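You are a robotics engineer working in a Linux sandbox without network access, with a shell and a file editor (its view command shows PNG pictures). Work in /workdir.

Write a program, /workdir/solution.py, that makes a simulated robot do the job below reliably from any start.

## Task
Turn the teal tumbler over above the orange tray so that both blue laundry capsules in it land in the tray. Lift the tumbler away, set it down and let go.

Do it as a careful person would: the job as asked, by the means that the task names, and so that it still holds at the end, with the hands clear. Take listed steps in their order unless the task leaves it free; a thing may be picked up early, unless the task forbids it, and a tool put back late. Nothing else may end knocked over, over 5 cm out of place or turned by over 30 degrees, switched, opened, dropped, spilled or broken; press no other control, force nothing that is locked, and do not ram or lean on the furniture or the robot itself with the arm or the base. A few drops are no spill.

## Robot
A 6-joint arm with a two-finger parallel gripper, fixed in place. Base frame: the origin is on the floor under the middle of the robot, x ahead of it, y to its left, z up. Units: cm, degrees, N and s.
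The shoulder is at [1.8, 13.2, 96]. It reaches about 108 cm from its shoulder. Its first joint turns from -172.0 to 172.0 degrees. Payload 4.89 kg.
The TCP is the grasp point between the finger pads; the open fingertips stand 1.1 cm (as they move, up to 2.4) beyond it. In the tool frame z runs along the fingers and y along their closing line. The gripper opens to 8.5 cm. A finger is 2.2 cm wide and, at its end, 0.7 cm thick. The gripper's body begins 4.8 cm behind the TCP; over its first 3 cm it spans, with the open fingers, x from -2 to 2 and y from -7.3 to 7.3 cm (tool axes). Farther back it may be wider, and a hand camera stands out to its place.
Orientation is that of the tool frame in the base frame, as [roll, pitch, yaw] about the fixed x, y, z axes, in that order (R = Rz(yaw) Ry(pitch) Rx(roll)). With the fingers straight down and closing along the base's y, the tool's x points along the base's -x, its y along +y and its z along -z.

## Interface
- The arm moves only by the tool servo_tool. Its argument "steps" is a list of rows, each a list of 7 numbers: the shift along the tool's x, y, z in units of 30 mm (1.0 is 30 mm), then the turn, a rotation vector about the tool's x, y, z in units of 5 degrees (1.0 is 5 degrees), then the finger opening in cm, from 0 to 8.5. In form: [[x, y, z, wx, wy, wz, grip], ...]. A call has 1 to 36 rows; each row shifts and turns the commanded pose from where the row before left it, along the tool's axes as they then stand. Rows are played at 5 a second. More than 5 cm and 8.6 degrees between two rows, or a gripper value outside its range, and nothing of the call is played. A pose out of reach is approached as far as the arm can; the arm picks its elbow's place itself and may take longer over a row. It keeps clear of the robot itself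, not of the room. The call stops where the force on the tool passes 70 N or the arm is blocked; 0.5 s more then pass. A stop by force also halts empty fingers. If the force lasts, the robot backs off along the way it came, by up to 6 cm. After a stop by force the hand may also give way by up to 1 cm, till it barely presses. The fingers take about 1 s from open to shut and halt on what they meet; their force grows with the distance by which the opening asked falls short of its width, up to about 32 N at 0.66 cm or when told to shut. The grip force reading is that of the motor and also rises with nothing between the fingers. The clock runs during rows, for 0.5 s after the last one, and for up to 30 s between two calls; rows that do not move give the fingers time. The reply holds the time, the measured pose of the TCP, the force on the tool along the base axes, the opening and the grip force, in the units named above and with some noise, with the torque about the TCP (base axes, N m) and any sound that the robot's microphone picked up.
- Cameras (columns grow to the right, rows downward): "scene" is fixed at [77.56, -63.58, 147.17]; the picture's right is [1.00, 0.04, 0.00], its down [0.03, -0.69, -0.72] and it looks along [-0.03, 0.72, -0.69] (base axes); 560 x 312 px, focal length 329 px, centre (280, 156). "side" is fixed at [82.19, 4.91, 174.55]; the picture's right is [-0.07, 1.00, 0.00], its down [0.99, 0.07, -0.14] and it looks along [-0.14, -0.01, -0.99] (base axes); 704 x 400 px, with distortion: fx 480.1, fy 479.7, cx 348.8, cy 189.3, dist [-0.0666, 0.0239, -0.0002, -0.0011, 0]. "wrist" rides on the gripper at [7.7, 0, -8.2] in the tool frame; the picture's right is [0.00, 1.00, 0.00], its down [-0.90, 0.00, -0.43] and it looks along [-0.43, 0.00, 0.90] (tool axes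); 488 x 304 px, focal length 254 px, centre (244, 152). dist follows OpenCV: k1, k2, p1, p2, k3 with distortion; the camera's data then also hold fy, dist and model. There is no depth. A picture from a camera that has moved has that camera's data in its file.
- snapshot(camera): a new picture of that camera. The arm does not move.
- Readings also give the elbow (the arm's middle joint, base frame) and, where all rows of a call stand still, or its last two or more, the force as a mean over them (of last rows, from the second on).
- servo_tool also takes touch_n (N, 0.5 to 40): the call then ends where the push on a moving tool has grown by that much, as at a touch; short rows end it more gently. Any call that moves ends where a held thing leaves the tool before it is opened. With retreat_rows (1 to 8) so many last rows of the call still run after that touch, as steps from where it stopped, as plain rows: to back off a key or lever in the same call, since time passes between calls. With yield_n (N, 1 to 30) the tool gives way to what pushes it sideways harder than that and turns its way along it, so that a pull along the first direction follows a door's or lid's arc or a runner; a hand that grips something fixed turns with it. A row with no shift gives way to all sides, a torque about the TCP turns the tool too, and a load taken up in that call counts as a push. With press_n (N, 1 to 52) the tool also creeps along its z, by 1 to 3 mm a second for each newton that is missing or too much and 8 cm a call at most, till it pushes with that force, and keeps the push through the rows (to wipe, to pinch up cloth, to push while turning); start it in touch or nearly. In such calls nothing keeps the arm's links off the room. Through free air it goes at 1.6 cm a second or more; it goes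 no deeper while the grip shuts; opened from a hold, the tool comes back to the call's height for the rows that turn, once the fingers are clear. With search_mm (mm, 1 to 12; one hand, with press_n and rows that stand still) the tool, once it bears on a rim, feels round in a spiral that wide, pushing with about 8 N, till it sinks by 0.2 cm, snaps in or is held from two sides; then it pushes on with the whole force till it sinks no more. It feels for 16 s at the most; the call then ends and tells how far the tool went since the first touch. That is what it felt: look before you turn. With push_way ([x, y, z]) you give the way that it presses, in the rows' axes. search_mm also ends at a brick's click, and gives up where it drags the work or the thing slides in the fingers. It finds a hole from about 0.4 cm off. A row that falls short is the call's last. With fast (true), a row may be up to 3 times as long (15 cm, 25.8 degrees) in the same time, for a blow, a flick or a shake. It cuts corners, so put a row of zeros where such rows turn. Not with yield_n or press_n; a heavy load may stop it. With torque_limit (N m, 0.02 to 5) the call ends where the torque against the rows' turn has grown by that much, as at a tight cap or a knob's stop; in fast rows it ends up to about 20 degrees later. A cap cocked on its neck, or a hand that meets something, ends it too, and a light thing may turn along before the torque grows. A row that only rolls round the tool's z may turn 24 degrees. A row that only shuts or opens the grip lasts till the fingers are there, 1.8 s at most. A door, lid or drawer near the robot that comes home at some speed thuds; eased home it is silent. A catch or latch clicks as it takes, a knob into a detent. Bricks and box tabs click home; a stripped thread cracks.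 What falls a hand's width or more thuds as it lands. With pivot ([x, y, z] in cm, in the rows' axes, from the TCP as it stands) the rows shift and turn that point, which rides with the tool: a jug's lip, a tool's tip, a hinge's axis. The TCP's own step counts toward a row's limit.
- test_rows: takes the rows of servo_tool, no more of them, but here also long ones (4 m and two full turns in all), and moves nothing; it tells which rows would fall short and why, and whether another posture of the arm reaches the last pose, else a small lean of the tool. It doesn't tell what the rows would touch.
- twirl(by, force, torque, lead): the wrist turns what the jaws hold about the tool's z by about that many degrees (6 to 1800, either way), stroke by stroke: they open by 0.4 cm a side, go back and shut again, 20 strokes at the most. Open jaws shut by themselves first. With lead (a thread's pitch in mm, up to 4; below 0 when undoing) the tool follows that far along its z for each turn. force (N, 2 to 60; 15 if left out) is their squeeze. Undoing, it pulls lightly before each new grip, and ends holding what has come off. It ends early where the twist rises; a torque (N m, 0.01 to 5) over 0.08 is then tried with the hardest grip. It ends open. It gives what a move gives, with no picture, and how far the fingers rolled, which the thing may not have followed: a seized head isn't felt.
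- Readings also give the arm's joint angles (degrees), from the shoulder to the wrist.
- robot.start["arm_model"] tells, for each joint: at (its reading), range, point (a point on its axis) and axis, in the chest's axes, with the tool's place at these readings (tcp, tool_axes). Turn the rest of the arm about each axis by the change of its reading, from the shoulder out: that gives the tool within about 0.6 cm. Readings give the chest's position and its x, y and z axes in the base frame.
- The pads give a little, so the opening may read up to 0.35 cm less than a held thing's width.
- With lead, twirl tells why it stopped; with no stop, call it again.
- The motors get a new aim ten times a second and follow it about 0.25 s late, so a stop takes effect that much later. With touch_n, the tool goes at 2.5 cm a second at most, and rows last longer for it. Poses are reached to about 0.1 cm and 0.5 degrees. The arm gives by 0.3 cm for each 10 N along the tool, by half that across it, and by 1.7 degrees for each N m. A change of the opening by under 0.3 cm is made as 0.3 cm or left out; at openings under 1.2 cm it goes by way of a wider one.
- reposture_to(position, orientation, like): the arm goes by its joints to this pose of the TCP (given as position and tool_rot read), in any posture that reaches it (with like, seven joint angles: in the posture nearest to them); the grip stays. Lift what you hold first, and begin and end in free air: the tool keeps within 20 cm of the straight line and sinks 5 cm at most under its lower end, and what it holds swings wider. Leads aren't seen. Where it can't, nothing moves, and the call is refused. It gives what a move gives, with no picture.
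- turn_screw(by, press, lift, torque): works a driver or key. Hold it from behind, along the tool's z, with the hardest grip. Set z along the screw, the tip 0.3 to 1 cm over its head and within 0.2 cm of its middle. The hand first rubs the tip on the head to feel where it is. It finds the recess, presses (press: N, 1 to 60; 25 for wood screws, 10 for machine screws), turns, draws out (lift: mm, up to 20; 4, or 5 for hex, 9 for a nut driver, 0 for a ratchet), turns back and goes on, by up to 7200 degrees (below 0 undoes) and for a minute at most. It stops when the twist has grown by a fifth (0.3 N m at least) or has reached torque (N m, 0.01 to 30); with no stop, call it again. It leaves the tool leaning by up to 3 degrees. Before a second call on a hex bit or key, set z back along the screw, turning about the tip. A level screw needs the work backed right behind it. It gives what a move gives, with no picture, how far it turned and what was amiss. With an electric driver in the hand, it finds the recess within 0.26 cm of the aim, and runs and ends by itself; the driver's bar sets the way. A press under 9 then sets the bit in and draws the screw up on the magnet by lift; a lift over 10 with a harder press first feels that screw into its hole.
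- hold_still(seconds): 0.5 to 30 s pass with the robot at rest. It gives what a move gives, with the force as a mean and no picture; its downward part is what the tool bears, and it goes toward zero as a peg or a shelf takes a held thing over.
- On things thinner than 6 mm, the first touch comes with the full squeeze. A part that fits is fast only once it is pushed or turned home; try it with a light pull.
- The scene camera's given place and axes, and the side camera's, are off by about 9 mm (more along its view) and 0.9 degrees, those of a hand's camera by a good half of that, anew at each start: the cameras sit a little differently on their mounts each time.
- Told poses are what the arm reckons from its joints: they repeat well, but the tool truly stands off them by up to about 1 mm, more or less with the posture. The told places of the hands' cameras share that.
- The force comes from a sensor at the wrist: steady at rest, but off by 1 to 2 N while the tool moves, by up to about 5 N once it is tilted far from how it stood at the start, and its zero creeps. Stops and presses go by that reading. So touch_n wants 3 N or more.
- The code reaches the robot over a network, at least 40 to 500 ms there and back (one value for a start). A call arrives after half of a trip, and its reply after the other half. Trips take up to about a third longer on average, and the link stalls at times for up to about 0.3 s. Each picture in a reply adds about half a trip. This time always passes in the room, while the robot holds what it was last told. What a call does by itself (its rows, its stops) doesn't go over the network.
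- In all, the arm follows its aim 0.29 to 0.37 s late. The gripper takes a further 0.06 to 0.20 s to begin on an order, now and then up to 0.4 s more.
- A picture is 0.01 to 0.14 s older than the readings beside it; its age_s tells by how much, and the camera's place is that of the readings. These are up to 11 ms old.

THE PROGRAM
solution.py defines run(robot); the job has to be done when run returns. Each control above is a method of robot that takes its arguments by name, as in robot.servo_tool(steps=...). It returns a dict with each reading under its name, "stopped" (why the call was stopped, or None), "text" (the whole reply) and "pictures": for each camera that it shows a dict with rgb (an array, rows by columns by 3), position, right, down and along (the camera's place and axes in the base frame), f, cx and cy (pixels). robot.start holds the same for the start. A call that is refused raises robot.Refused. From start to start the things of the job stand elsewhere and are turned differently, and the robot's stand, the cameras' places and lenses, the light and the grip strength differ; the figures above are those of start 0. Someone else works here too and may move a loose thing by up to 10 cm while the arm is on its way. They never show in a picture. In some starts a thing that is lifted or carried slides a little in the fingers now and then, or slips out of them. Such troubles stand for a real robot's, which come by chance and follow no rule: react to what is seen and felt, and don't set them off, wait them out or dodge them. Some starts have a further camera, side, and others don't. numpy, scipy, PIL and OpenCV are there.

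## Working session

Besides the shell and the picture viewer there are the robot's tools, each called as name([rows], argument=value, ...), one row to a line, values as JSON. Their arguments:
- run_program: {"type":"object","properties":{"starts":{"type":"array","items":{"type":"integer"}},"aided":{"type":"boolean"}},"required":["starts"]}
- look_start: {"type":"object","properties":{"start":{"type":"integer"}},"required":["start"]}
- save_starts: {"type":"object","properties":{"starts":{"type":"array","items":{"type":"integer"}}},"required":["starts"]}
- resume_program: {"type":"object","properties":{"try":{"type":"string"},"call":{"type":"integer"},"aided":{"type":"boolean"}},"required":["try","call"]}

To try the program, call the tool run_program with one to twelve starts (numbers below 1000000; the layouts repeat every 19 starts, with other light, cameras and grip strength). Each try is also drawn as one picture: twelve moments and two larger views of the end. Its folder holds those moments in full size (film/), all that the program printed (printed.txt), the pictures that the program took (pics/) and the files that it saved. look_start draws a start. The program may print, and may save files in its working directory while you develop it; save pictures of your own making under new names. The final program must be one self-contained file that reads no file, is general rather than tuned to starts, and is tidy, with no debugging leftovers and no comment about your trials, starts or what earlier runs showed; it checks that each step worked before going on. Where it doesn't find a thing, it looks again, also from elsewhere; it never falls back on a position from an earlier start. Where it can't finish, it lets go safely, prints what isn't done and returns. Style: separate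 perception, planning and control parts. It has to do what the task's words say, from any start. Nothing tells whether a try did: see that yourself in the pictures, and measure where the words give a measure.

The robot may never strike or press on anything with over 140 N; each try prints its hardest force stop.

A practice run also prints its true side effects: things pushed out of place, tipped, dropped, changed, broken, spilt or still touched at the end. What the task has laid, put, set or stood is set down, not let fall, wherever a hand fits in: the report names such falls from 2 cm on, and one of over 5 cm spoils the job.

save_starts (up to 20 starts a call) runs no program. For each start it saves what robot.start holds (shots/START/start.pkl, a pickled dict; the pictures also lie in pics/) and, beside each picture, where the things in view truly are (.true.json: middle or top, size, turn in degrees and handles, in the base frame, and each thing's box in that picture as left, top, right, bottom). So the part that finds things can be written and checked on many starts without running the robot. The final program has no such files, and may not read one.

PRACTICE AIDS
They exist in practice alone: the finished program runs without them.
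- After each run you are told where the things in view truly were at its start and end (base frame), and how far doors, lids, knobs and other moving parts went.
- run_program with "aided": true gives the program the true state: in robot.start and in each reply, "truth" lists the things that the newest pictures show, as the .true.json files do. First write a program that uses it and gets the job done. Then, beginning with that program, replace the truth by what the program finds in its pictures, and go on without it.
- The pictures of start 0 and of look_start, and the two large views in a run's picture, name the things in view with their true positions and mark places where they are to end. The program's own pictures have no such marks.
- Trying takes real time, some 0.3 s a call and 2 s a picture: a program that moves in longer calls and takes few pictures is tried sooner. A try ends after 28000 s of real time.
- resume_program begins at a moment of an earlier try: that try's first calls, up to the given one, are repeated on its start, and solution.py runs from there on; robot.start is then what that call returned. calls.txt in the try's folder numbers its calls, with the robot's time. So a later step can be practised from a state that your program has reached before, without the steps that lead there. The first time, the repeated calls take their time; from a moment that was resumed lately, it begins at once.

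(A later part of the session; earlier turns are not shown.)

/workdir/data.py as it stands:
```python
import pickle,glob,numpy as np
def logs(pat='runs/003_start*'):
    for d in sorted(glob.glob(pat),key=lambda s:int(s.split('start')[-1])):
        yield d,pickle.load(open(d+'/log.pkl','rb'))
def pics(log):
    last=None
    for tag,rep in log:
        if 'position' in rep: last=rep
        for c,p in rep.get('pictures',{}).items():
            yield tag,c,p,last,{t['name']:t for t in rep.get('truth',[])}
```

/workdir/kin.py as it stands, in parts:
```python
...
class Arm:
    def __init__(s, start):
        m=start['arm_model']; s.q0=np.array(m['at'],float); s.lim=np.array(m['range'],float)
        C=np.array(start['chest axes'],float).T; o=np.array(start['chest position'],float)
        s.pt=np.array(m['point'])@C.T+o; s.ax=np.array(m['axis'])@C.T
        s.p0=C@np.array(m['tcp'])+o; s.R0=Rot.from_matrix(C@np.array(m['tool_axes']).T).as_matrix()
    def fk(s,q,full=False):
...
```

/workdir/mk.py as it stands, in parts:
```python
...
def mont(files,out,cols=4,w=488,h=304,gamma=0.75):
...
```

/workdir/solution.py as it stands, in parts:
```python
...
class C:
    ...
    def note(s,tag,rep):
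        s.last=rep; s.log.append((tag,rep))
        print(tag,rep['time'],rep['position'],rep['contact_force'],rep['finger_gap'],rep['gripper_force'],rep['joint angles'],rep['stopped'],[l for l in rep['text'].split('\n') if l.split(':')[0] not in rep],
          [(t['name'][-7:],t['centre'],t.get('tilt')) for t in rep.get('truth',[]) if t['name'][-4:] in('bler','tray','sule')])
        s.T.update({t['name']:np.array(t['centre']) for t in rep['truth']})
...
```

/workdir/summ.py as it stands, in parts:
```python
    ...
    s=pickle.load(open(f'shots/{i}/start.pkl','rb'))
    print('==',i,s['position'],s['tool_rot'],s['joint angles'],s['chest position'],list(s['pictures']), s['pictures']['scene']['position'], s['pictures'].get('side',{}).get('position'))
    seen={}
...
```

View /workdir/z.png

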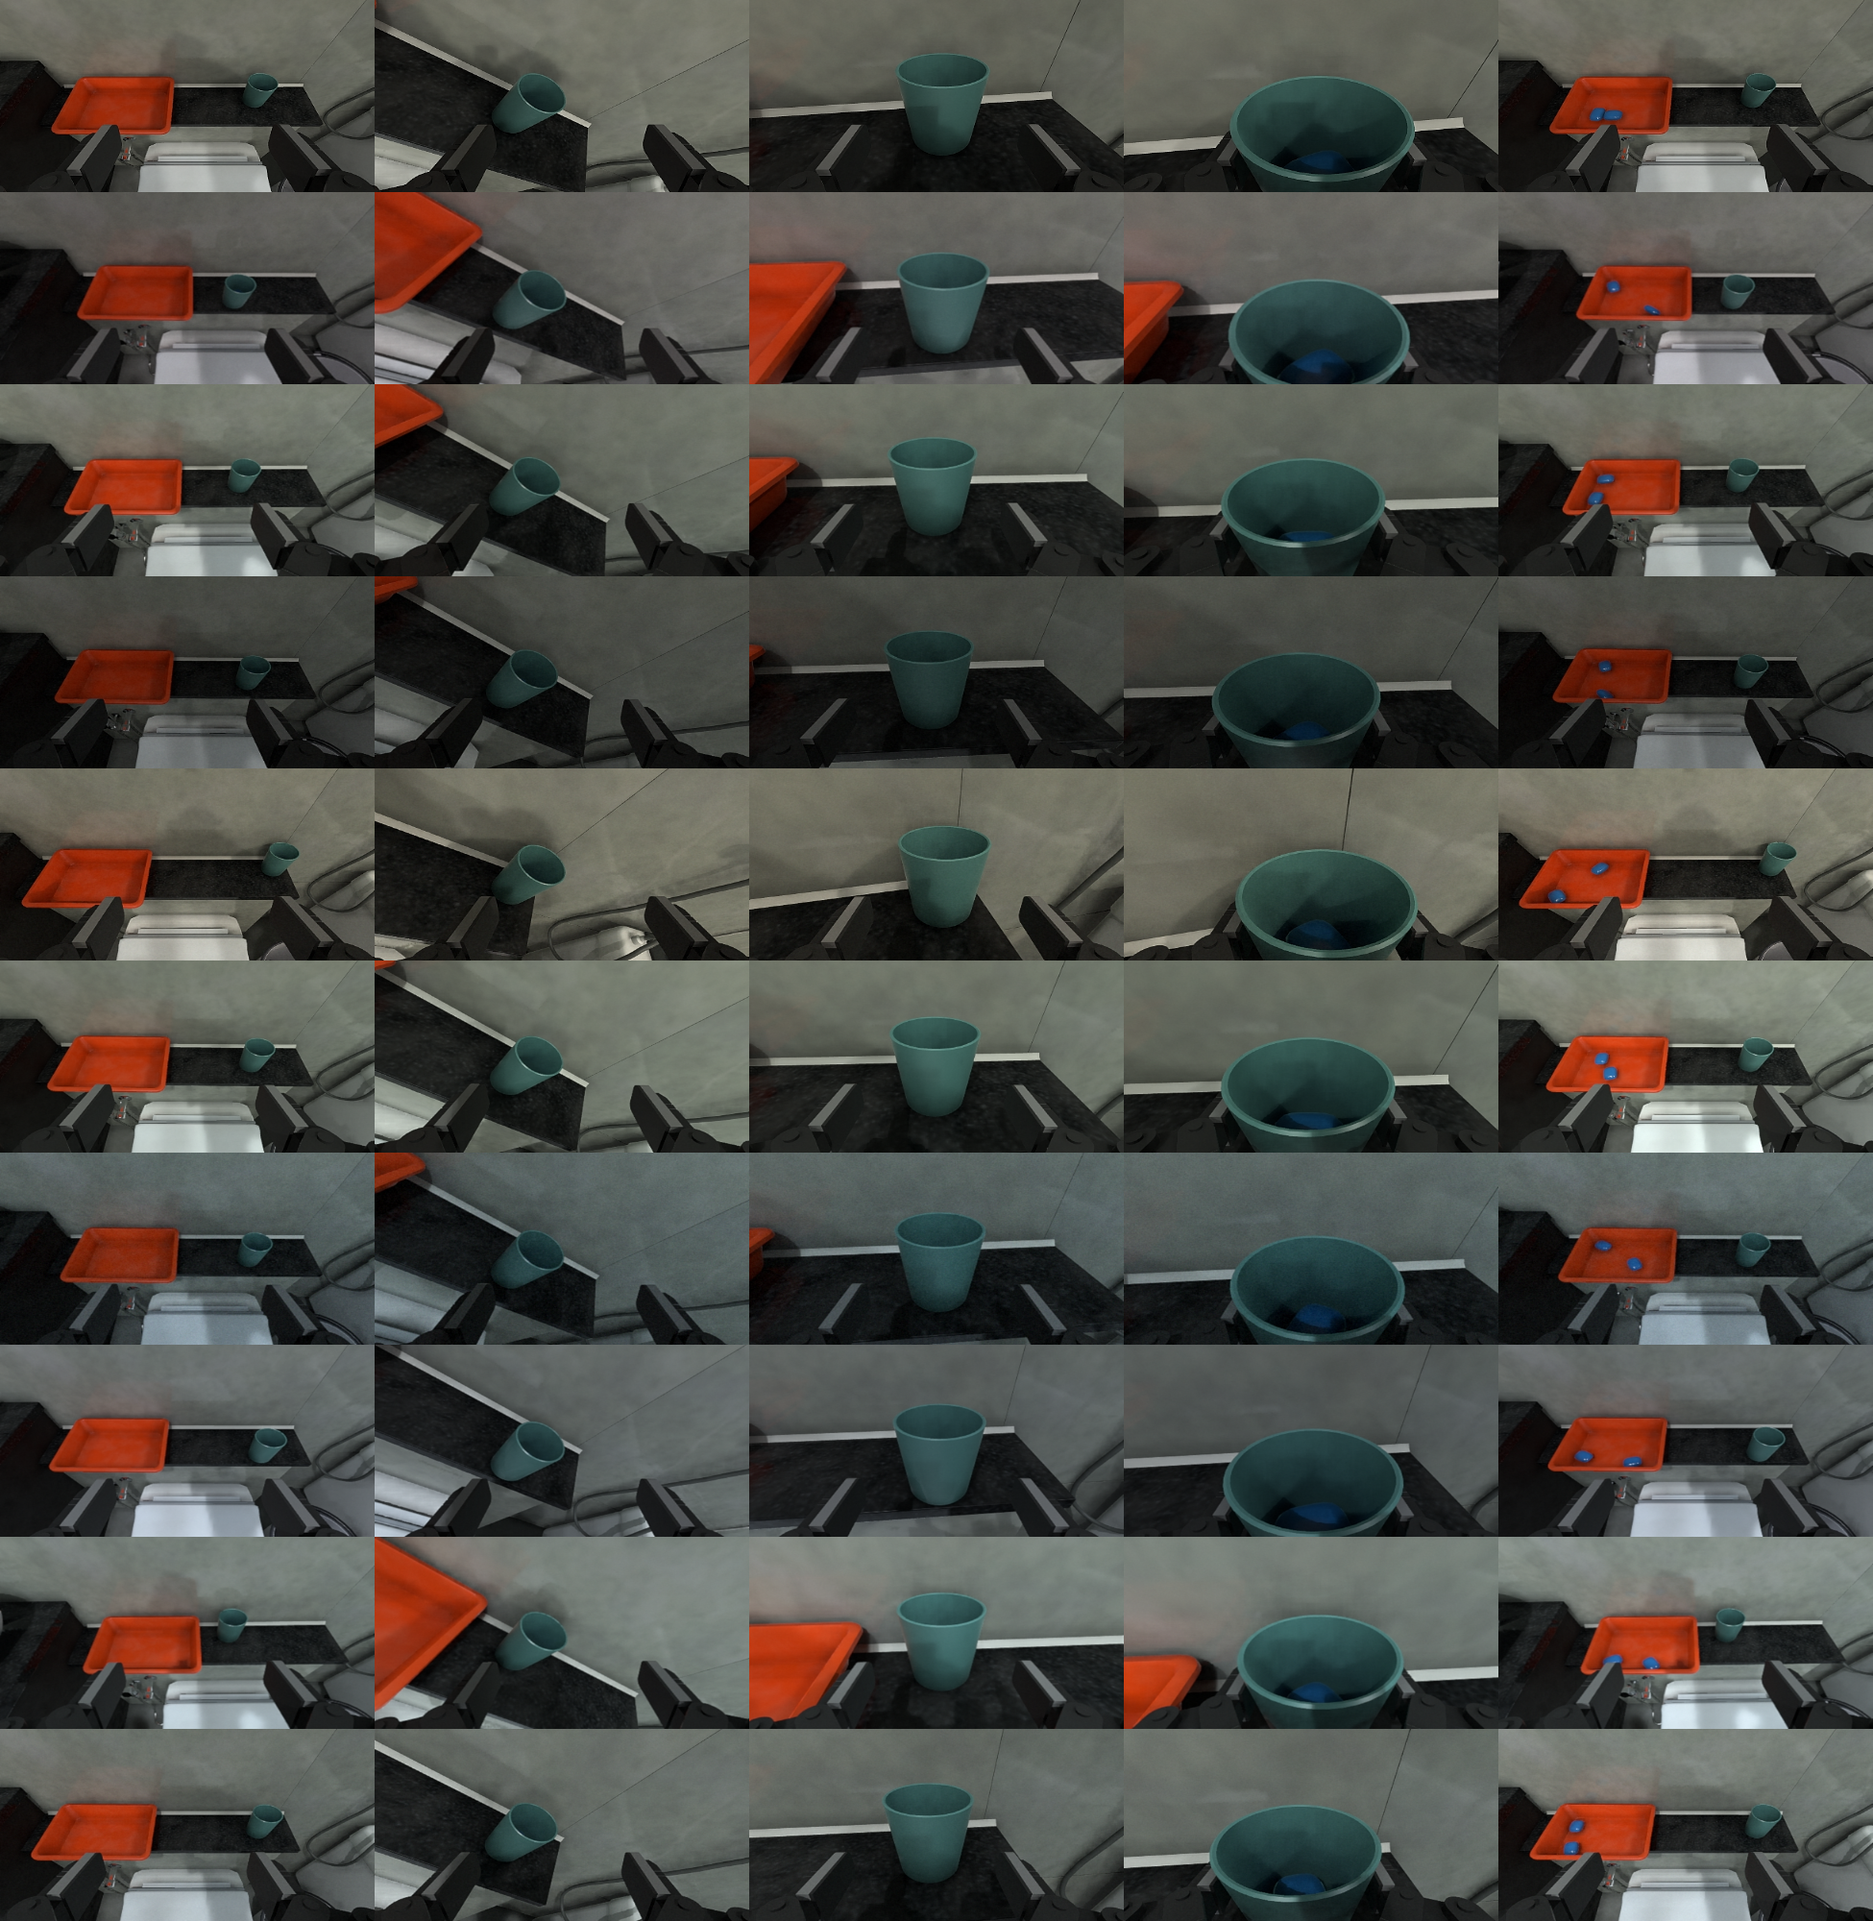

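```bash
cd /workdir; cat > percep.py <<'E'
import cv2
import numpy as np
from scipy.optimize import least_squares
from scipy.spatial.transform import Rotation

UP = np.array([0.0, 0.0, 1.0])

def balanced(rgb):
    """The picture, lightly smoothed, with the room's prevailing grey made neutral."""
    image = cv2.GaussianBlur(rgb.astype(np.float32), (0, 0), 0.8)
    pixels = image[::3, ::3].reshape(-1, 3) + 1.0
    pixels = pixels[pixels[:, 1] >= np.percentile(pixels[:, 1], 45)]
    tint = np.log(pixels / pixels[:, 1:2])
    grey = np.median(tint, axis=0)
    for _ in range(4):
        off = np.linalg.norm(tint - grey, axis=1)
        grey = tint[off <= max(0.08, np.percentile(off, 20))].mean(axis=0)
    return image / np.exp(grey).astype(np.float32)

def colour_masks(rgb):
    r, g, b = cv2.split(balanced(rgb))
    def trimmed(rough, strength):
        peak = cv2.dilate(np.where(rough, strength, 0).astype(np.float32), np.ones((5, 5), np.uint8))
        mask = (rough & (strength > 0.45 * peak)).astype(np.uint8)
        return cv2.morphologyEx(mask, cv2.MORPH_OPEN, np.ones((2, 2), np.uint8), anchor=(0, 0))
    teal = (g - r > 0.12 * g + 2.5) & (b - r > 0.4 * (g - r)) & (b - r < 1.55 * (g - r))
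    orange = (r - g > 0.45 * r + 5) & (r - b > 0.5 * r + 5)
    blue = (b - r > 0.35 * b + 4) & (b - g > 0.2 * b + 2)
    return dict(teal=trimmed(teal, (g + b) / 2 - r), orange=trimmed(orange, r - g), blue=blue.astype(np.uint8))
E
python3 - <<'E'
import sys; sys.path.insert(0,'/workdir')
from data import *; from mk import mont; from percep import *
ims=[]
def viz(rgb):
    m=colour_masks(rgb); im=(balanced(rgb)[:,:,::-1]*0.8).clip(0,255).astype(np.uint8).copy()
    im[m['teal']>0]=(0,255,0); im[m['orange']>0]=(0,128,255); im[m['blue']>0]=(255,0,255); return im
for d,log in logs():
    if int(d.split('start')[-1]) not in (2,4,5,7,9): continue
    P=[(t,p) for t,c,p,l,T in pics(log) if c=='wrist']
    for k in (2,5,7,-1): ims.append(viz(P[k][1]['rgb']))
mont(ims,'z.png',4,488,304,1.0)
E
```

```text
(no output)
```

View /workdir/z.png

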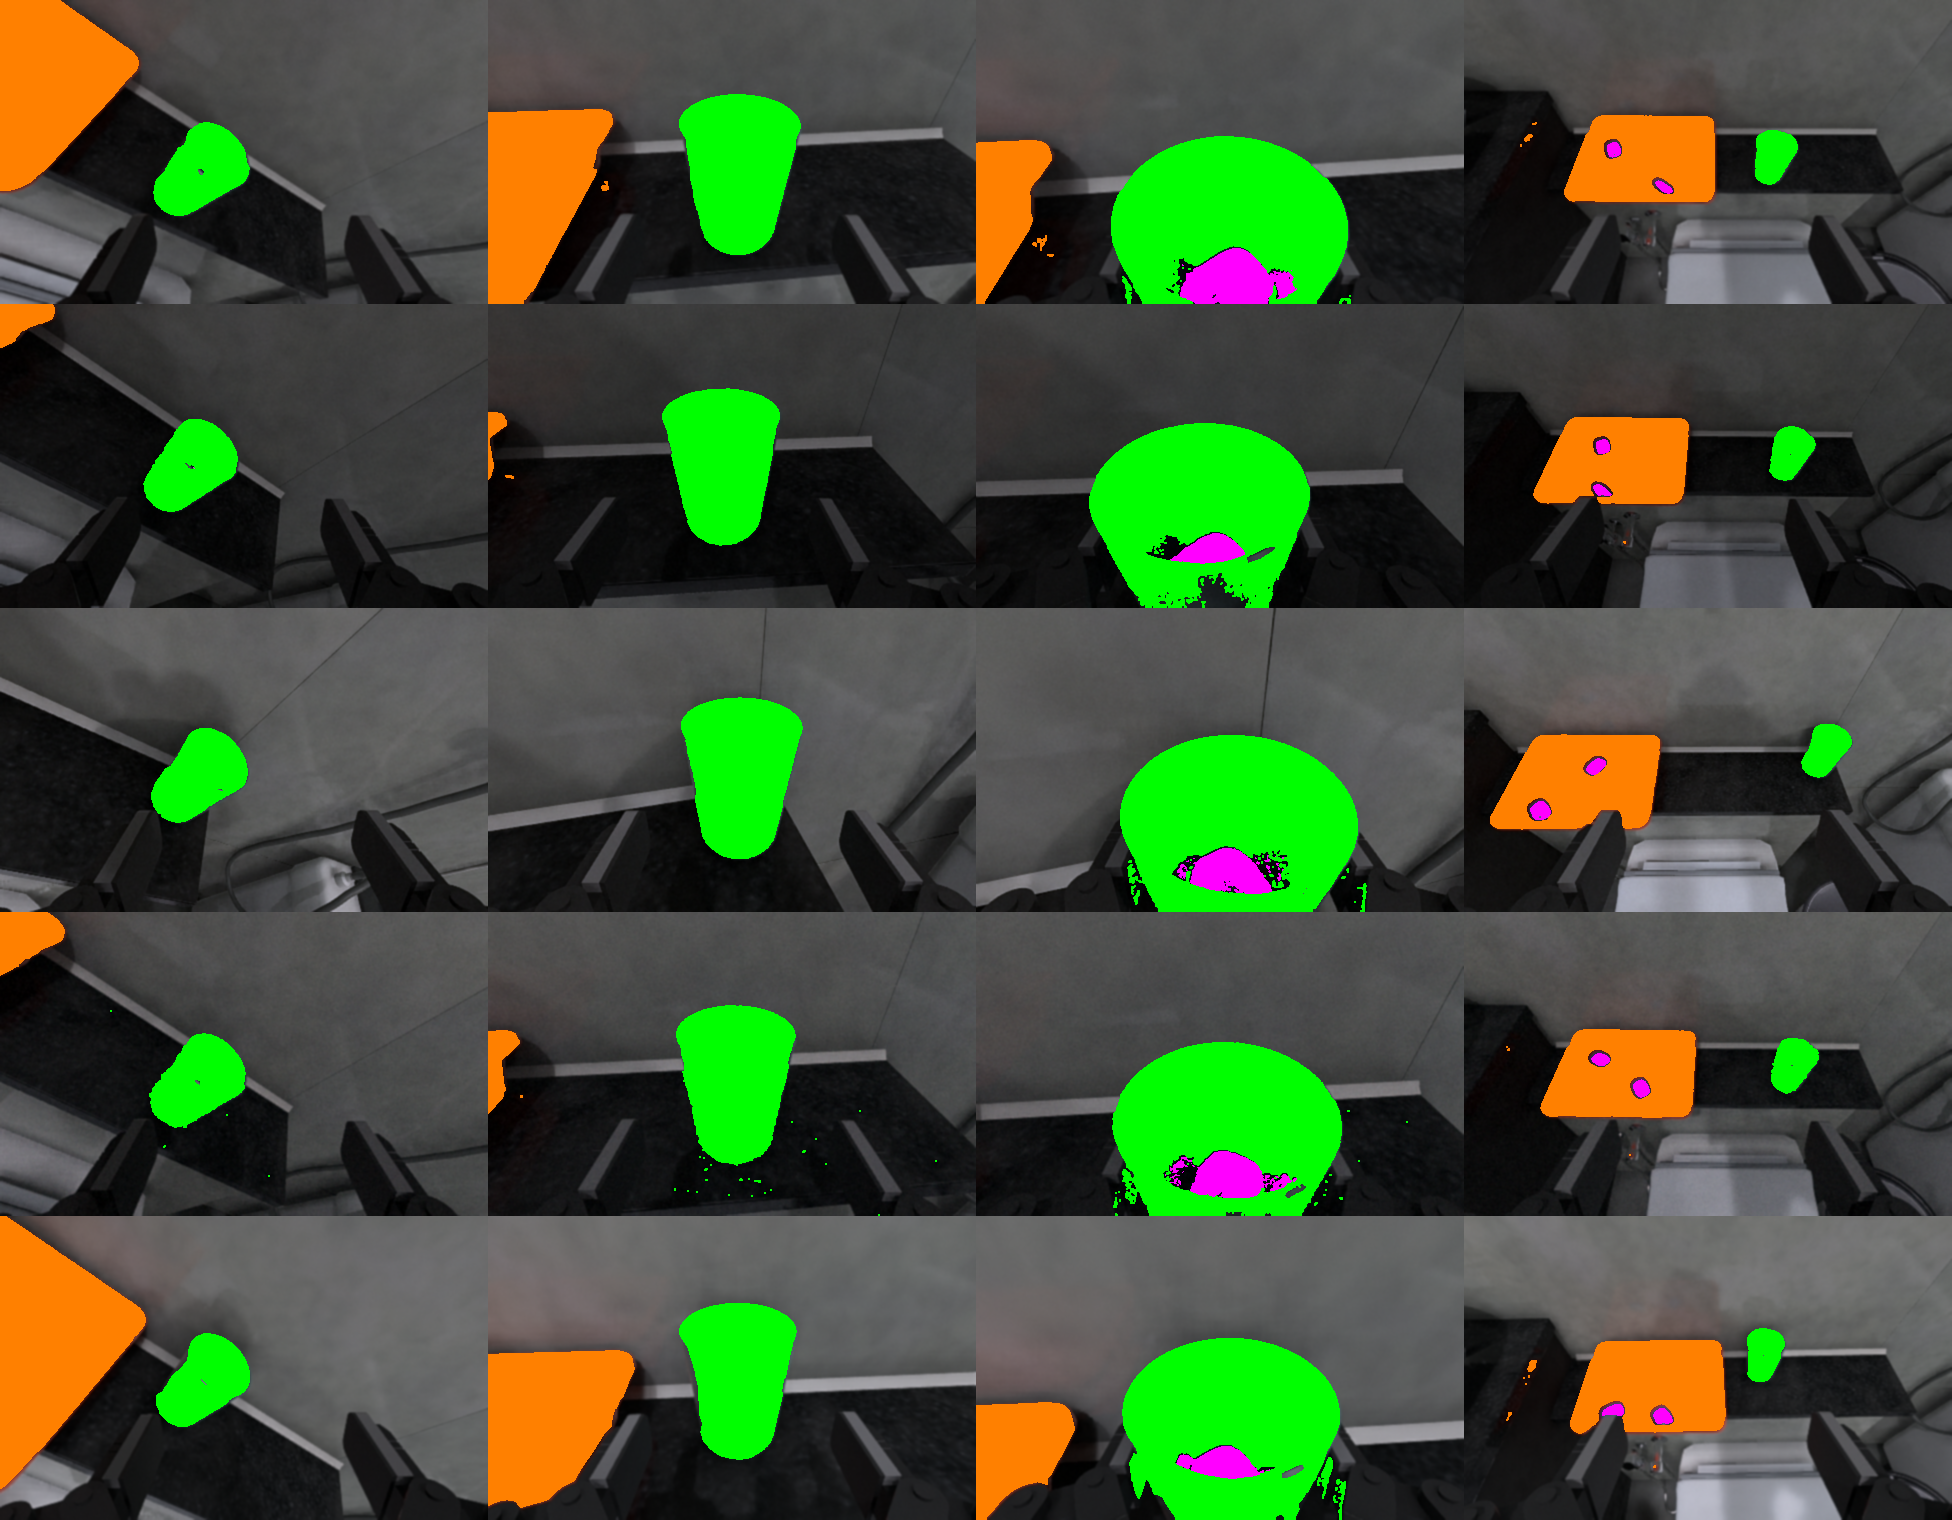

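```bash
cd /workdir; cat >> percep.py <<'E'

class View:
    def __init__(self, name, picture):
        self.name = name
        self.position = np.array(picture["position"], float)
        self.axes = Rotation.from_matrix(np.column_stack([picture[k] for k in ("right", "down", "along")])).as_matrix()
        self.matrix = np.array([[picture["f"], 0, picture["cx"]], [0, picture.get("fy", picture["f"]), picture["cy"]], [0, 0, 1.0]])
        self.dist = np.array(picture.get("dist", np.zeros(5)), float)
        self.f = float(picture["f"])
        self.masks = colour_masks(picture["rgb"])
        self.rgb=picture['rgb']
        self.model=picture.get('model')
    def frame(self, mount):
        return self.position + self.axes @ mount[:3], self.axes @ Rotation.from_rotvec(mount[3:], degrees=True).as_matrix()
    def project(self, points, mount):
        origin, axes = self.frame(mount)
        local = (points - origin) @ axes
        return self.f * local[:, :2] / np.maximum(local[:, 2:], 1.0)
    def straighten(self, pixels):
        return self.f * cv2.undistortPoints(np.asarray(pixels, float).reshape(-1, 1, 2) + 0.5, self.matrix, self.dist).reshape(-1, 2)
    def outline(self, colour):
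        contours, _ = cv2.findContours(self.masks[colour], cv2.RETR_EXTERNAL, cv2.CHAIN_APPROX_NONE)
        if not contours: return None
        c = max(contours, key=cv2.contourArea)
        if cv2.contourArea(c) < 60: return None
        pixels = c.reshape(-1, 2)
        h, w = self.masks[colour].shape
        pts = self.straighten(pixels)
        keep = (hull_distance(pts, pts) > -1.5) & np.all((pixels > 1) & (pixels < [w - 2, h - 2]), axis=1)
        pts = pts[keep]
        return pts[::max(1, len(pts) // 120)]

def hull_distance(points, shape):
    corners = shape[cv2.convexHull(shape.astype(np.float32), returnPoints=False).ravel()]
    edges = np.roll(corners, -1, axis=0) - corners
    normals = np.column_stack([edges[:, 1], -edges[:, 0]]) / (np.linalg.norm(edges, axis=1, keepdims=True) + 1e-9)
    return (points @ normals.T - np.sum(corners * normals, axis=1)).max(axis=1)
A=np.linspace(0,2*np.pi,48,endpoint=False)
RING=np.column_stack([np.cos(A),np.sin(A),0*A])
def rrect(l,w,r,z):
    a=np.radians(np.linspace(0,90,6)); q=np.column_stack([l/2-r+r*np.cos(a),w/2-r+r*np.sin(a),0*a+z])
    return np.vstack([q*[sx,sy,1] for sx in(1,-1) for sy in (1,-1)])
E
cat > shape.py <<'E'
from data import *; from percep import *
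import json
runs=[]
for d,log in logs():
    V=[]
    for t,c,p,l,T in pics(log):
        if c=='wrist' and t.split('_')[0] in('hub','look','pre','end'):
            v=View(c,p); V.append((t,v,v.outline('teal'),v.outline('orange') if t[:3] in('hub','end') else None,T))
    runs.append(V)
def res(x,V,m):
    out=[]
    for t,v,o,o2,T in V:
        P=np.vstack([RING*x[0]+[0,0,5],RING*x[0]+[0,0,4.8],RING*x[1]+[0,0,-5+x[3]],RING*(x[1]-x[3])+[0,0,-5]])+T['teal tumbler']['centre']
        out.append(hull_distance(o,v.project(P,m))-x[2])
        if o2 is not None:
            tr=T['orange tray']; P=np.vstack([rrect(x[4],x[5],x[6],2.9),rrect(x[4],x[5],x[6],2.9-x[7])])
            P=Rotation.from_euler('z',tr['yaw'],degrees=True).apply(P)+tr['centre']
            out.append(hull_distance(o2,v.project(P,m))-x[8])
    return np.concatenate(out)
x=np.array([3.65,3.1,0,0.3,27.6,21.3,2,0.5,0]); M=np.zeros((len(runs),6))
from scipy.sparse import lil_matrix
n=[len(res(x,V,M[0])) for V in runs]
S=lil_matrix((sum(n),9+6*len(runs))); S[:,:9]=1
for i in range(len(n)): S[sum(n[:i]):sum(n[:i+1]),9+6*i:15+6*i]=1
f=lambda z:np.concatenate([res(z[:9],V,z[9+6*i:15+6*i]) for i,V in enumerate(runs)])
r=least_squares(f,np.r_[x,M.ravel()],loss='soft_l1',f_scale=0.7,jac_sparsity=S,max_nfev=40,diff_step=None)
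np.set_printoptions(precision=2,suppress=True,linewidth=150)
print(r.x[:9]); print(r.x[9:].reshape(-1,6)); print(np.percentile(r.fun,[1,5,25,50,75,95,99]))
import pickle
print({(c,p.get('model'),round(p['f'])) for i in range(19) for c,p in pickle.load(open(f'shots/{i}/start.pkl','rb'))['pictures'].items() if p.get('model')})
E
time python3 shape.py
```

```text
[ 3.7   3.1  -0.25  0.32 27.81 21.44  2.48  0.26 -0.75]
[[-0.29  0.45  0.49 -0.05 -0.14  0.52]
 [-0.38 -0.46  0.44 -0.3   0.06  0.02]
 [ 0.36  0.57 -0.21 -0.14  0.05  0.86]
 [ 0.59  0.46 -0.18  0.04  0.19 -0.12]
 [-0.62  0.14  0.38  0.36  0.36  0.31]
 [ 0.12  0.42  0.13  0.34  0.23 -0.19]
 [-0.25 -0.21  0.27  0.13  0.19 -0.14]
 [-0.04 -0.23  0.53  0.12 -0.28  0.26]
 [-0.29  0.24 -0.16 -0.35 -0.32  1.16]
 [ 0.7   0.34  0.16 -0.16  0.55  0.19]]
[-1.66 -1.   -0.36  0.01  0.36  0.92  1.31]
{('side', 'radial', 476), ('side', 'radial', 489), ('side', 'radial', 466), ('side', 'radial', 524), ('side', 'radial', 328), ('side', 'radial', 471), ('side', 'radial', 416), ('side', 'radial', 480)}
real	0m2.064s
user	0m3.153s
sys	0m0.092s
```

```bash
cd /workdir; cat > bund.py <<'E'
from data import *; from percep import *
import time
np.set_printoptions(precision=2,suppress=True,linewidth=150)
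CUP=np.vstack([RING*3.7+[0,0,5],RING*3.7+[0,0,4.8],RING*3.1+[0,0,-4.7],RING*2.8+[0,0,-5]])
TR=np.vstack([rrect(27.8,21.45,2.5,2.9),rrect(27.8,21.45,2.5,2.6)])
rng=np.random.default_rng(0)
for d,log in logs():
    V=[]
    for t,c,p,l,T in pics(log):
        if c=='wrist' and t.split('_')[0] in('hub','look','pre'):
            v=View(c,p); V.append((t,v,v.outline('teal'),v.outline('orange') if t[:3] in('hub','end') else None,T))
    c0=np.array(T['teal tumbler']['centre']); c0=np.array(V[0][4]['teal tumbler']['centre']); tr=V[0][4]['orange tray']; t0=np.r_[tr['centre'],tr['yaw']]
    def res(x,VV):
        out=[]
        for t,v,o,o2,T in VV:
            e=hull_distance(o,v.project(CUP+x[:3],x[7:]))+0.25
            out.append(np.sign(e)*np.sqrt(np.log1p(e**2))*np.sqrt(25/len(e))/0.5)
            if o2 is not None:
                e=hull_distance(o2,v.project(Rotation.from_euler('z',x[6],degrees=True).apply(TR)+x[3:6],x[7:]))+0.75
                out.append(np.sign(e)*np.sqrt(np.log1p(e**2))*np.sqrt(15/len(e))/0.5)
        out.append(x[7:10]/0.35); out.append(x[10:]/0.35); out.append([(x[2]-5-x[5]+2.9)/0.2])
        return np.concatenate(out)
    s=''
    for VV in (V[:1],V[:4],V):
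        t=time.time(); r=least_squares(res,np.r_[c0+rng.normal(0,1,3),t0+rng.normal(0,1,4),np.zeros(6)],args=(VV,))
        s+=f" {r.x[:3]-c0}"
    print(d[-7:],s,'tray',r.x[3:7]-t0,r.x[7:],round(r.cost),round(time.time()-t,2))
E
python3 bund.py
```

```text
_start1  [ 0.15 -0.36  0.43] [-0.23  0.08  0.08] [-0.17  0.07  0.07] tray [-0.43  0.13 -0.01  0.73] [-0.3   0.4   0.31 -0.32 -0.26  0.23] 38 0.06
_start2  [-0.35 -0.51  0.1 ] [-0.34 -0.09  0.2 ] [-0.19 -0.13  0.14] tray [-0.2  -0.03  0.16  0.61] [-0.22 -0.47  0.22 -0.4  -0.01 -0.16] 73 0.07
_start3  [ 0.89  0.41 -0.02] [ 0.34 -0.04 -0.1 ] [-0.09 -0.02  0.08] tray [-0.19 -0.08  0.04  0.78] [ 0.35  0.49 -0.3  -0.33  0.09  0.51] 58 0.07
_start4  [0.47 0.48 0.  ] [ 0.34 -0.13 -0.02] [ 0.03 -0.11  0.11] tray [-0.04 -0.03  0.01  0.41] [ 0.71  0.31 -0.22 -0.1   0.13 -0.36] 48 0.1
_start5  [-0.03 -0.4   0.18] [-0.39  0.02  0.01] [-0.16 -0.04 -0.05] tray [-0.25 -0.15 -0.13  0.41] [-0.56  0.19  0.3   0.2   0.37  0.11] 46 0.07
_start6  [0.19 0.12 0.22] [-0.07 -0.01 -0.  ] [-0.03 -0.02 -0.01] tray [-0.12  0.01 -0.09  0.95] [ 0.13  0.4   0.1   0.23  0.24 -0.36] 43 0.07
_start7  [-0.58 -0.01  0.29] [-0.55  0.07  0.19] [-0.11  0.03  0.  ] tray [-0.16  0.05 -0.11  0.53] [-0.26 -0.22  0.19 -0.04  0.14 -0.29] 82 0.07
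_start8  [-0.77  0.09  0.55] [-0.69 -0.05  0.33] [-0.15 -0.11  0.1 ] tray [-0.13 -0.29 -0.    0.72] [ 0.05 -0.27  0.41 -0.03 -0.22  0.  ] 61 0.08
_start9  [ 1.05 -0.33  0.28] [ 0.37 -0.1  -0.01] [ 0.38 -0.1  -0.01] tray [ 0.49 -0.01 -0.13  0.6 ] [-0.23  0.07  0.15 -0.21 -0.29  1.03] 56 0.06
start10  [0.3  1.2  0.53] [-0.06  0.1   0.04] [0.03 0.09 0.01] tray [-0.   -0.01 -0.11  0.7 ] [ 0.58  0.28  0.19 -0.28  0.61  0.02] 49 0.07
```

```bash
cd /workdir; cat > ov.py <<'E'
from data import *; from percep import *
import itertools
def draw(p,pos,rot,gap,k=4,half=75):
    R=Rotation.from_euler('xyz',rot,degrees=True).as_matrix(); v=View('s',p)
    def px(P):
        L=((np.array(P,float)@R.T+pos)-v.position)@v.axes
        return cv2.projectPoints(L,np.zeros(3),np.zeros(3),v.matrix,v.dist)[0].reshape(-1,2)
    c=px([[0,0,-8]])[0]; im=(255*(p['rgb'][:,:,::-1]/255.)**0.5).astype(np.uint8)
    M=np.array([[k,0,(half-c[0])*k+k/2],[0,k,(half-c[1])*k+k/2]]); im=cv2.warpAffine(im,M,(2*half*k,2*half*k),flags=cv2.INTER_CUBIC)
    g=gap/2
    boxes=[((-1.1,1.1),(g,g+.7),(-2.5,1.3)),((-1.1,1.1),(-g-.7,-g),(-2.5,1.3)),((-2,2),(-g-3.05,g+3.05),(-7.8,-4.8)),((6,10.5),(-1.8,1.8),(-12,-7.5)),((-6.5,-3),(-2,2),(-13.5,-9.5)),((-4.3,4.3),(-4.3,4.3),(-16,-8))]
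    for b,col in zip(boxes,[(0,255,0),(0,255,0),(0,255,255),(0,0,255),(255,0,255),(255,255,0)]):
        C=list(itertools.product(*b)); U=(px(C)-c+half)*k
        for i in range(8):
            for j in (1,2,4):
                if not i&j: cv2.line(im,tuple(U[i].astype(int)),tuple(U[i|j].astype(int)),col,1)
    return im
ims=[]
for i,c in ((7,'side'),(4,'scene'),(13,'scene'),(1,'scene'),(12,'scene'),(8,'scene')):
    s=pickle.load(open(f'shots/{i}/start.pkl','rb')); ims.append(draw(s['pictures'][c],s['position'],s['tool_rot'],8.5))
cv2.imwrite('z.png',np.vstack([np.hstack(ims[:3]),np.hstack(ims[3:])]))
E
python3 ov.py
```

```text
(no output)
```

View /workdir/z.png

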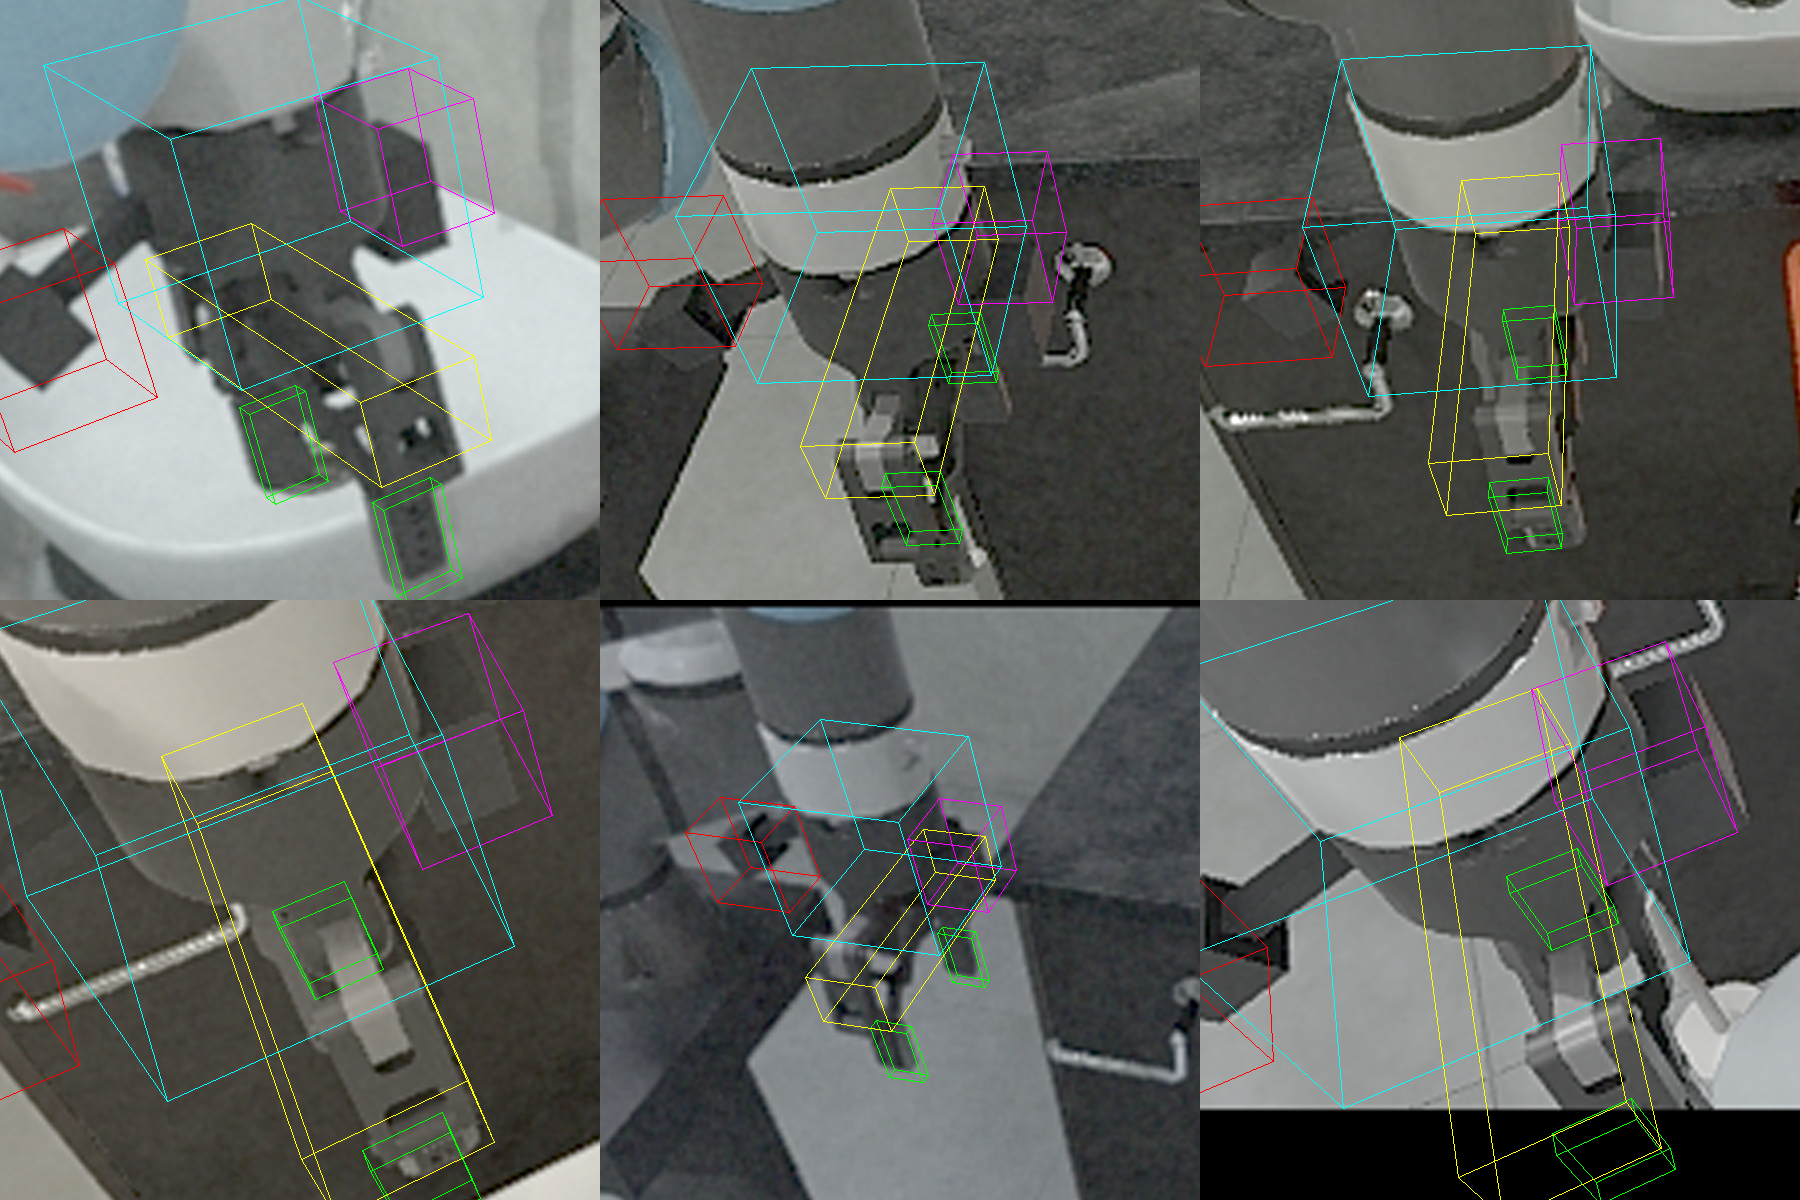

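```bash
cd /workdir; cat > core.py <<'E'
"""Empty the teal tumbler into the orange tray, then stand it back in its place.

The hand takes the tumbler from the side with its camera on top, rolls it over low above the
tray and sets it down again by touch. Units are cm and degrees, in the base frame unless said.
"""
import itertools
from typing import NamedTuple

import cv2
import numpy as np
from scipy.optimize import least_squares
from scipy.spatial.transform import Rotation

UP = np.array([0.0, 0.0, 1.0])
CAPSULES = 2
TUMBLER_HEIGHT, RIM_RADIUS, FOOT_RADIUS = 10.0, 3.7, 3.1
TRAY_WIDTH, TRAY_LENGTH, TRAY_HEIGHT = 21.4, 27.7, 5.8
OPEN, SQUEEZE = 8.5, 5.0


class Trouble(Exception):
    """A step could not be done."""


class Slipped(Trouble):
    """The tumbler has left the fingers."""


# ---------------------------------------------------------------------------------- geometry

def turn(axes, angles):
    return Rotation.from_euler(axes, angles, degrees=True).as_matrix()


def unit(vector):
    return vector / np.linalg.norm(vector)


def angle_between(a, b):
    return float(np.degrees(np.arccos(np.clip(unit(a) @ unit(b), -1.0, 1.0))))


def ring(radius, height):
    angles = np.linspace(0.0, 2 * np.pi, 48, endpoint=False)
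    return np.column_stack([radius * np.cos(angles), radius * np.sin(angles), np.full(48, height)])


def rounded_rectangle(width, length, radius, height):
    arc = ring(radius, height)[:13:2] + [width / 2 - radius, length / 2 - radius, 0.0]
    return np.vstack([arc * [sx, sy, 1] for sx in (1, -1) for sy in (1, -1)])


TUMBLER_SHAPE = np.vstack([ring(RIM_RADIUS, TUMBLER_HEIGHT / 2), ring(RIM_RADIUS, TUMBLER_HEIGHT / 2 - 0.2),
                           ring(FOOT_RADIUS, 0.3 - TUMBLER_HEIGHT / 2), ring(FOOT_RADIUS - 0.3, -TUMBLER_HEIGHT / 2)])
TRAY_SHAPE = np.vstack([rounded_rectangle(TRAY_WIDTH, TRAY_LENGTH, 2.4, TRAY_HEIGHT),
                        rounded_rectangle(TRAY_WIDTH, TRAY_LENGTH, 2.4, TRAY_HEIGHT - 0.3),
                        rounded_rectangle(TRAY_WIDTH - 5.0, TRAY_LENGTH - 5.0, 2.0, 0.0)])


class Pose(NamedTuple):
    position: np.ndarray
    axes: np.ndarray

    def place(self, points):
        return points @ self.axes.T + self.position

    def shifted(self, by):
        return Pose(self.position + by, self.axes)

    def backed(self, distance):
        return self.shifted(-distance * self.axes[:, 2])


class Tumbler(NamedTuple):
    """Its middle, and the direction from its foot to its mouth."""
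    centre: np.ndarray
    axis: np.ndarray

    def points(self):
        across = unit(np.cross(self.axis, np.eye(3)[np.argmin(np.abs(self.axis))]))
        return TUMBLER_SHAPE @ np.array([across, np.cross(self.axis, across), self.axis]) + self.centre

    def carried_by(self, pose):
        """From the tool frame to the base frame."""
        return Tumbler(pose.place(self.centre), pose.axes @ self.axis)

    def seen_from(self, pose):
        """From the base frame to the tool frame."""
        return Tumbler((self.centre - pose.position) @ pose.axes, self.axis @ pose.axes)


class Tray(NamedTuple):
    """The middle of its underside, and the heading of its short side away from the robot."""
    foot: np.ndarray
    heading: float

    def frame(self):
        return Pose(self.foot, turn("z", self.heading))

    def points(self):
        return self.frame().place(TRAY_SHAPE)

    def local(self, points):
        return (points - self.foot) @ turn("z", self.heading)

    def outside(self, points):
        """Level distance of points from the tray's outer edge, negative within it."""
        over = np.abs(self.local(points)[..., :2]) - [TRAY_WIDTH / 2, TRAY_LENGTH / 2]
        return np.linalg.norm(np.maximum(over, 0.0), axis=-1) + np.minimum(over.max(axis=-1), 0.0)


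# -------------------------------------------------------------------------------- perception

EDGE_INSET = {"teal": 0.25, "orange": 0.6}      # px by which a mask's edge lies inside the true outline


def balanced(rgb):
    """The picture, lightly smoothed, with the room's prevailing grey made neutral."""
    image = cv2.GaussianBlur(rgb.astype(np.float32), (0, 0), 0.8)
    pixels = image[::3, ::3].reshape(-1, 3) + 1.0
    pixels = pixels[pixels[:, 1] >= np.percentile(pixels[:, 1], 45)]
    tint = np.log(pixels / pixels[:, 1:2])
    grey = np.median(tint, axis=0)
    for _ in range(4):
        off = np.linalg.norm(tint - grey, axis=1)
        grey = tint[off <= max(0.08, np.percentile(off, 20))].mean(axis=0)
    return image / np.exp(grey).astype(np.float32)


def trimmed(rough, strength):
    """A mask cut back to where its colour has about half of the strength that it has nearby."""
    peak = cv2.dilate(np.where(rough, strength, 0).astype(np.float32), np.ones((5, 5), np.uint8))
    return cv2.medianBlur((rough & (strength > 0.45 * peak)).astype(np.uint8), 3)


def colour_masks(rgb):
    r, g, b = cv2.split(balanced(rgb))
    teal = (g - r > 0.12 * g + 2.5) & (b - r > 0.4 * (g - r)) & (b - r < 1.55 * (g - r))
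    orange = (r - g > 0.45 * r + 5) & (r - b > 0.5 * r + 5)
    blue = (b - r > 0.35 * b + 4) & (b - g > 0.2 * b + 2)
    return {"teal": trimmed(teal, (g + b) / 2 - r), "orange": trimmed(orange, r - g),
            "blue": cv2.medianBlur(blue.astype(np.uint8), 3)}


def hull_of(points):
    return points[cv2.convexHull(points.astype(np.float32), returnPoints=False).ravel()]


def hull_distance(points, hull):
    """Signed distance of picture points from a convex polygon, negative within it."""
    edges = np.roll(hull, -1, axis=0) - hull
    normals = np.column_stack([edges[:, 1], -edges[:, 0]]) / (np.linalg.norm(edges, axis=1, keepdims=True) + 1e-9)
    return (points @ normals.T - np.sum(hull * normals, axis=1)).max(axis=1)


def area_of(polygon):
    return cv2.contourArea(polygon.astype(np.float32))


class Blob(NamedTuple):
    """A patch of one colour: its convex hull and the points of its edge that lie on that hull."""
    view: "View"
    colour: str
    hull: np.ndarray
    edge: np.ndarray

    def misfit(self, points, mount=None):
        outline = hull_of(self.view.project(points, mount))
        return hull_distance(self.edge, outline) + EDGE_INSET[self.colour]

    def agreement(self, points):
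        """The share of the edge that lies on the outline of these points."""
        return float(np.mean(np.abs(self.misfit(points)) < 2.0))

    def overlap(self, points):
        """Common area over joint area of the patch and the outline of these points."""
        outline = hull_of(self.view.project(points))
        common = cv2.intersectConvexConvex(outline.astype(np.float32), self.hull.astype(np.float32))[0]
        return common / (area_of(outline) + area_of(self.hull) - common)


class View:
    """One picture. Picture points are free of distortion and counted from its centre.

    `mounts` holds each camera's mounting error as far as it is known: a shift and a rotation
    vector in the camera's own axes.
    """

    def __init__(self, camera, picture, mounts):
        self.camera, self.mounts, self.focal = camera, mounts, float(picture["f"])
        axes = np.column_stack([picture[name] for name in ("right", "down", "along")])
        self.told = Pose(np.array(picture["position"], float), Rotation.from_matrix(axes).as_matrix())
        self.lens = np.array([[self.focal, 0, picture["cx"]], [0, picture.get("fy", self.focal), picture["cy"]], [0, 0, 1]])
        self.distortion = np.array(picture.get("dist", np.zeros(5)), float)
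        self.masks = colour_masks(picture["rgb"])

    def pose(self, mount=None):
        mount = self.mounts.get(self.camera, np.zeros(6)) if mount is None else mount
        return Pose(self.told.place(mount[:3]), self.told.axes @ Rotation.from_rotvec(np.radians(mount[3:])).as_matrix())

    def project(self, points, mount=None):
        pose = self.pose(mount)
        local = (points - pose.position) @ pose.axes
        return self.focal * local[:, :2] / np.maximum(local[:, 2:], 1.0)

    def straighten(self, pixels):
        return self.focal * cv2.undistortPoints(pixels.reshape(-1, 1, 2) + 0.5, self.lens, self.distortion).reshape(-1, 2)

    def rays(self, picture_points):
        return np.column_stack([picture_points / self.focal, np.ones(len(picture_points))]) @ self.pose().axes.T

    def at_height(self, picture_points, height):
        origin, rays = self.pose().position, self.rays(picture_points)
        return origin + rays * (height - origin[2]) / np.minimum(rays[:, 2:], -0.02)

    def contours(self, colour, least_area):
        found = cv2.findContours(self.masks[colour], cv2.RETR_EXTERNAL, cv2.CHAIN_APPROX_NONE)[0]
        found = sorted(found, key=cv2.contourArea, reverse=True)
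        return [contour.reshape(-1, 2) for contour in found if cv2.contourArea(contour) >= least_area]

    def blob(self, colour, pixels):
        points = self.straighten(pixels)
        hull = hull_of(points)
        rows, columns = self.masks[colour].shape
        within = np.all((pixels > 1) & (pixels < [columns - 2, rows - 2]), axis=1)
        edge = points[within & (hull_distance(points, hull) > -1.5)]
        return Blob(self, colour, hull, edge[::max(1, len(edge) // 120)]) if len(edge) >= 15 else None

    def blobs(self, colour, most=3):
        blobs = [self.blob(colour, contour) for contour in self.contours(colour, 60)[:most]]
        return [blob for blob in blobs if blob is not None]


def softened(misfit, scale=1.0):
    """Residuals in which stray edge points count little; one edge counts as a few dozen points."""
    ratio = misfit / scale
    return np.sign(ratio) * np.sqrt(np.log1p(ratio ** 2)) * np.sqrt(100.0 / len(ratio))


def fit(shape, guess, blobs, spread, scales=(8.0, 1.0)):
    """The values, within about `spread` of the guess, that lay shape(values) on the blobs' edges."""
    guess = values = np.array(guess, float)
    for scale in scales:
        def residuals(trial):
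            points = shape(trial)
            return np.concatenate([softened(blob.misfit(points), scale) for blob in blobs] + [(trial - guess) / spread])
        values = least_squares(residuals, values, max_nfev=40).x
    return values


def fit_tray(blobs, guess, spread):
    values = fit(lambda v: Tray(v[:3], v[3]).points(), [*guess.foot, guess.heading], blobs, spread)
    return Tray(values[:3], (values[3] + 90.0) % 180.0 - 90.0)


def find_tray(views):
    """The tray from the view that shows it best, or None. Its known size gives its distance."""
    best, best_overlap = None, 0.75
    for view in views:
        for blob in view.blobs("orange", most=1):
            ray = view.rays(blob.hull.mean(axis=0, keepdims=True))[0]
            depth = view.focal * np.sqrt(TRAY_WIDTH * TRAY_LENGTH * max(0.3, -ray[2]) / area_of(blob.hull))
            for heading in (0.0, 60.0, -60.0):
                guess = Tray(view.pose().position + depth * ray - TRAY_HEIGHT * UP, heading)
                tray = fit_tray([blob], guess, [50.0, 50.0, 50.0, 90.0])
                if blob.overlap(tray.points()) > best_overlap:
                    best, best_overlap = tray, blob.overlap(tray.points())
    return best


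def tray_blobs(views, tray):
    """In each view, all the orange round the tray as one patch: the hand may cut it in parts."""
    blobs = []
    for view in views:
        parts = [contour for contour in view.contours("orange", 150)
                 if np.median(tray.outside(view.at_height(view.straighten(contour), tray.foot[2] + TRAY_HEIGHT))) < 10.0]
        parts = [part for part in parts if area_of(part) > 0.1 * area_of(parts[0])]
        blobs.append(view.blob("orange", np.vstack(parts)) if parts else None)
    return [blob for blob in blobs if blob is not None]


def follow_tray(views, tray):
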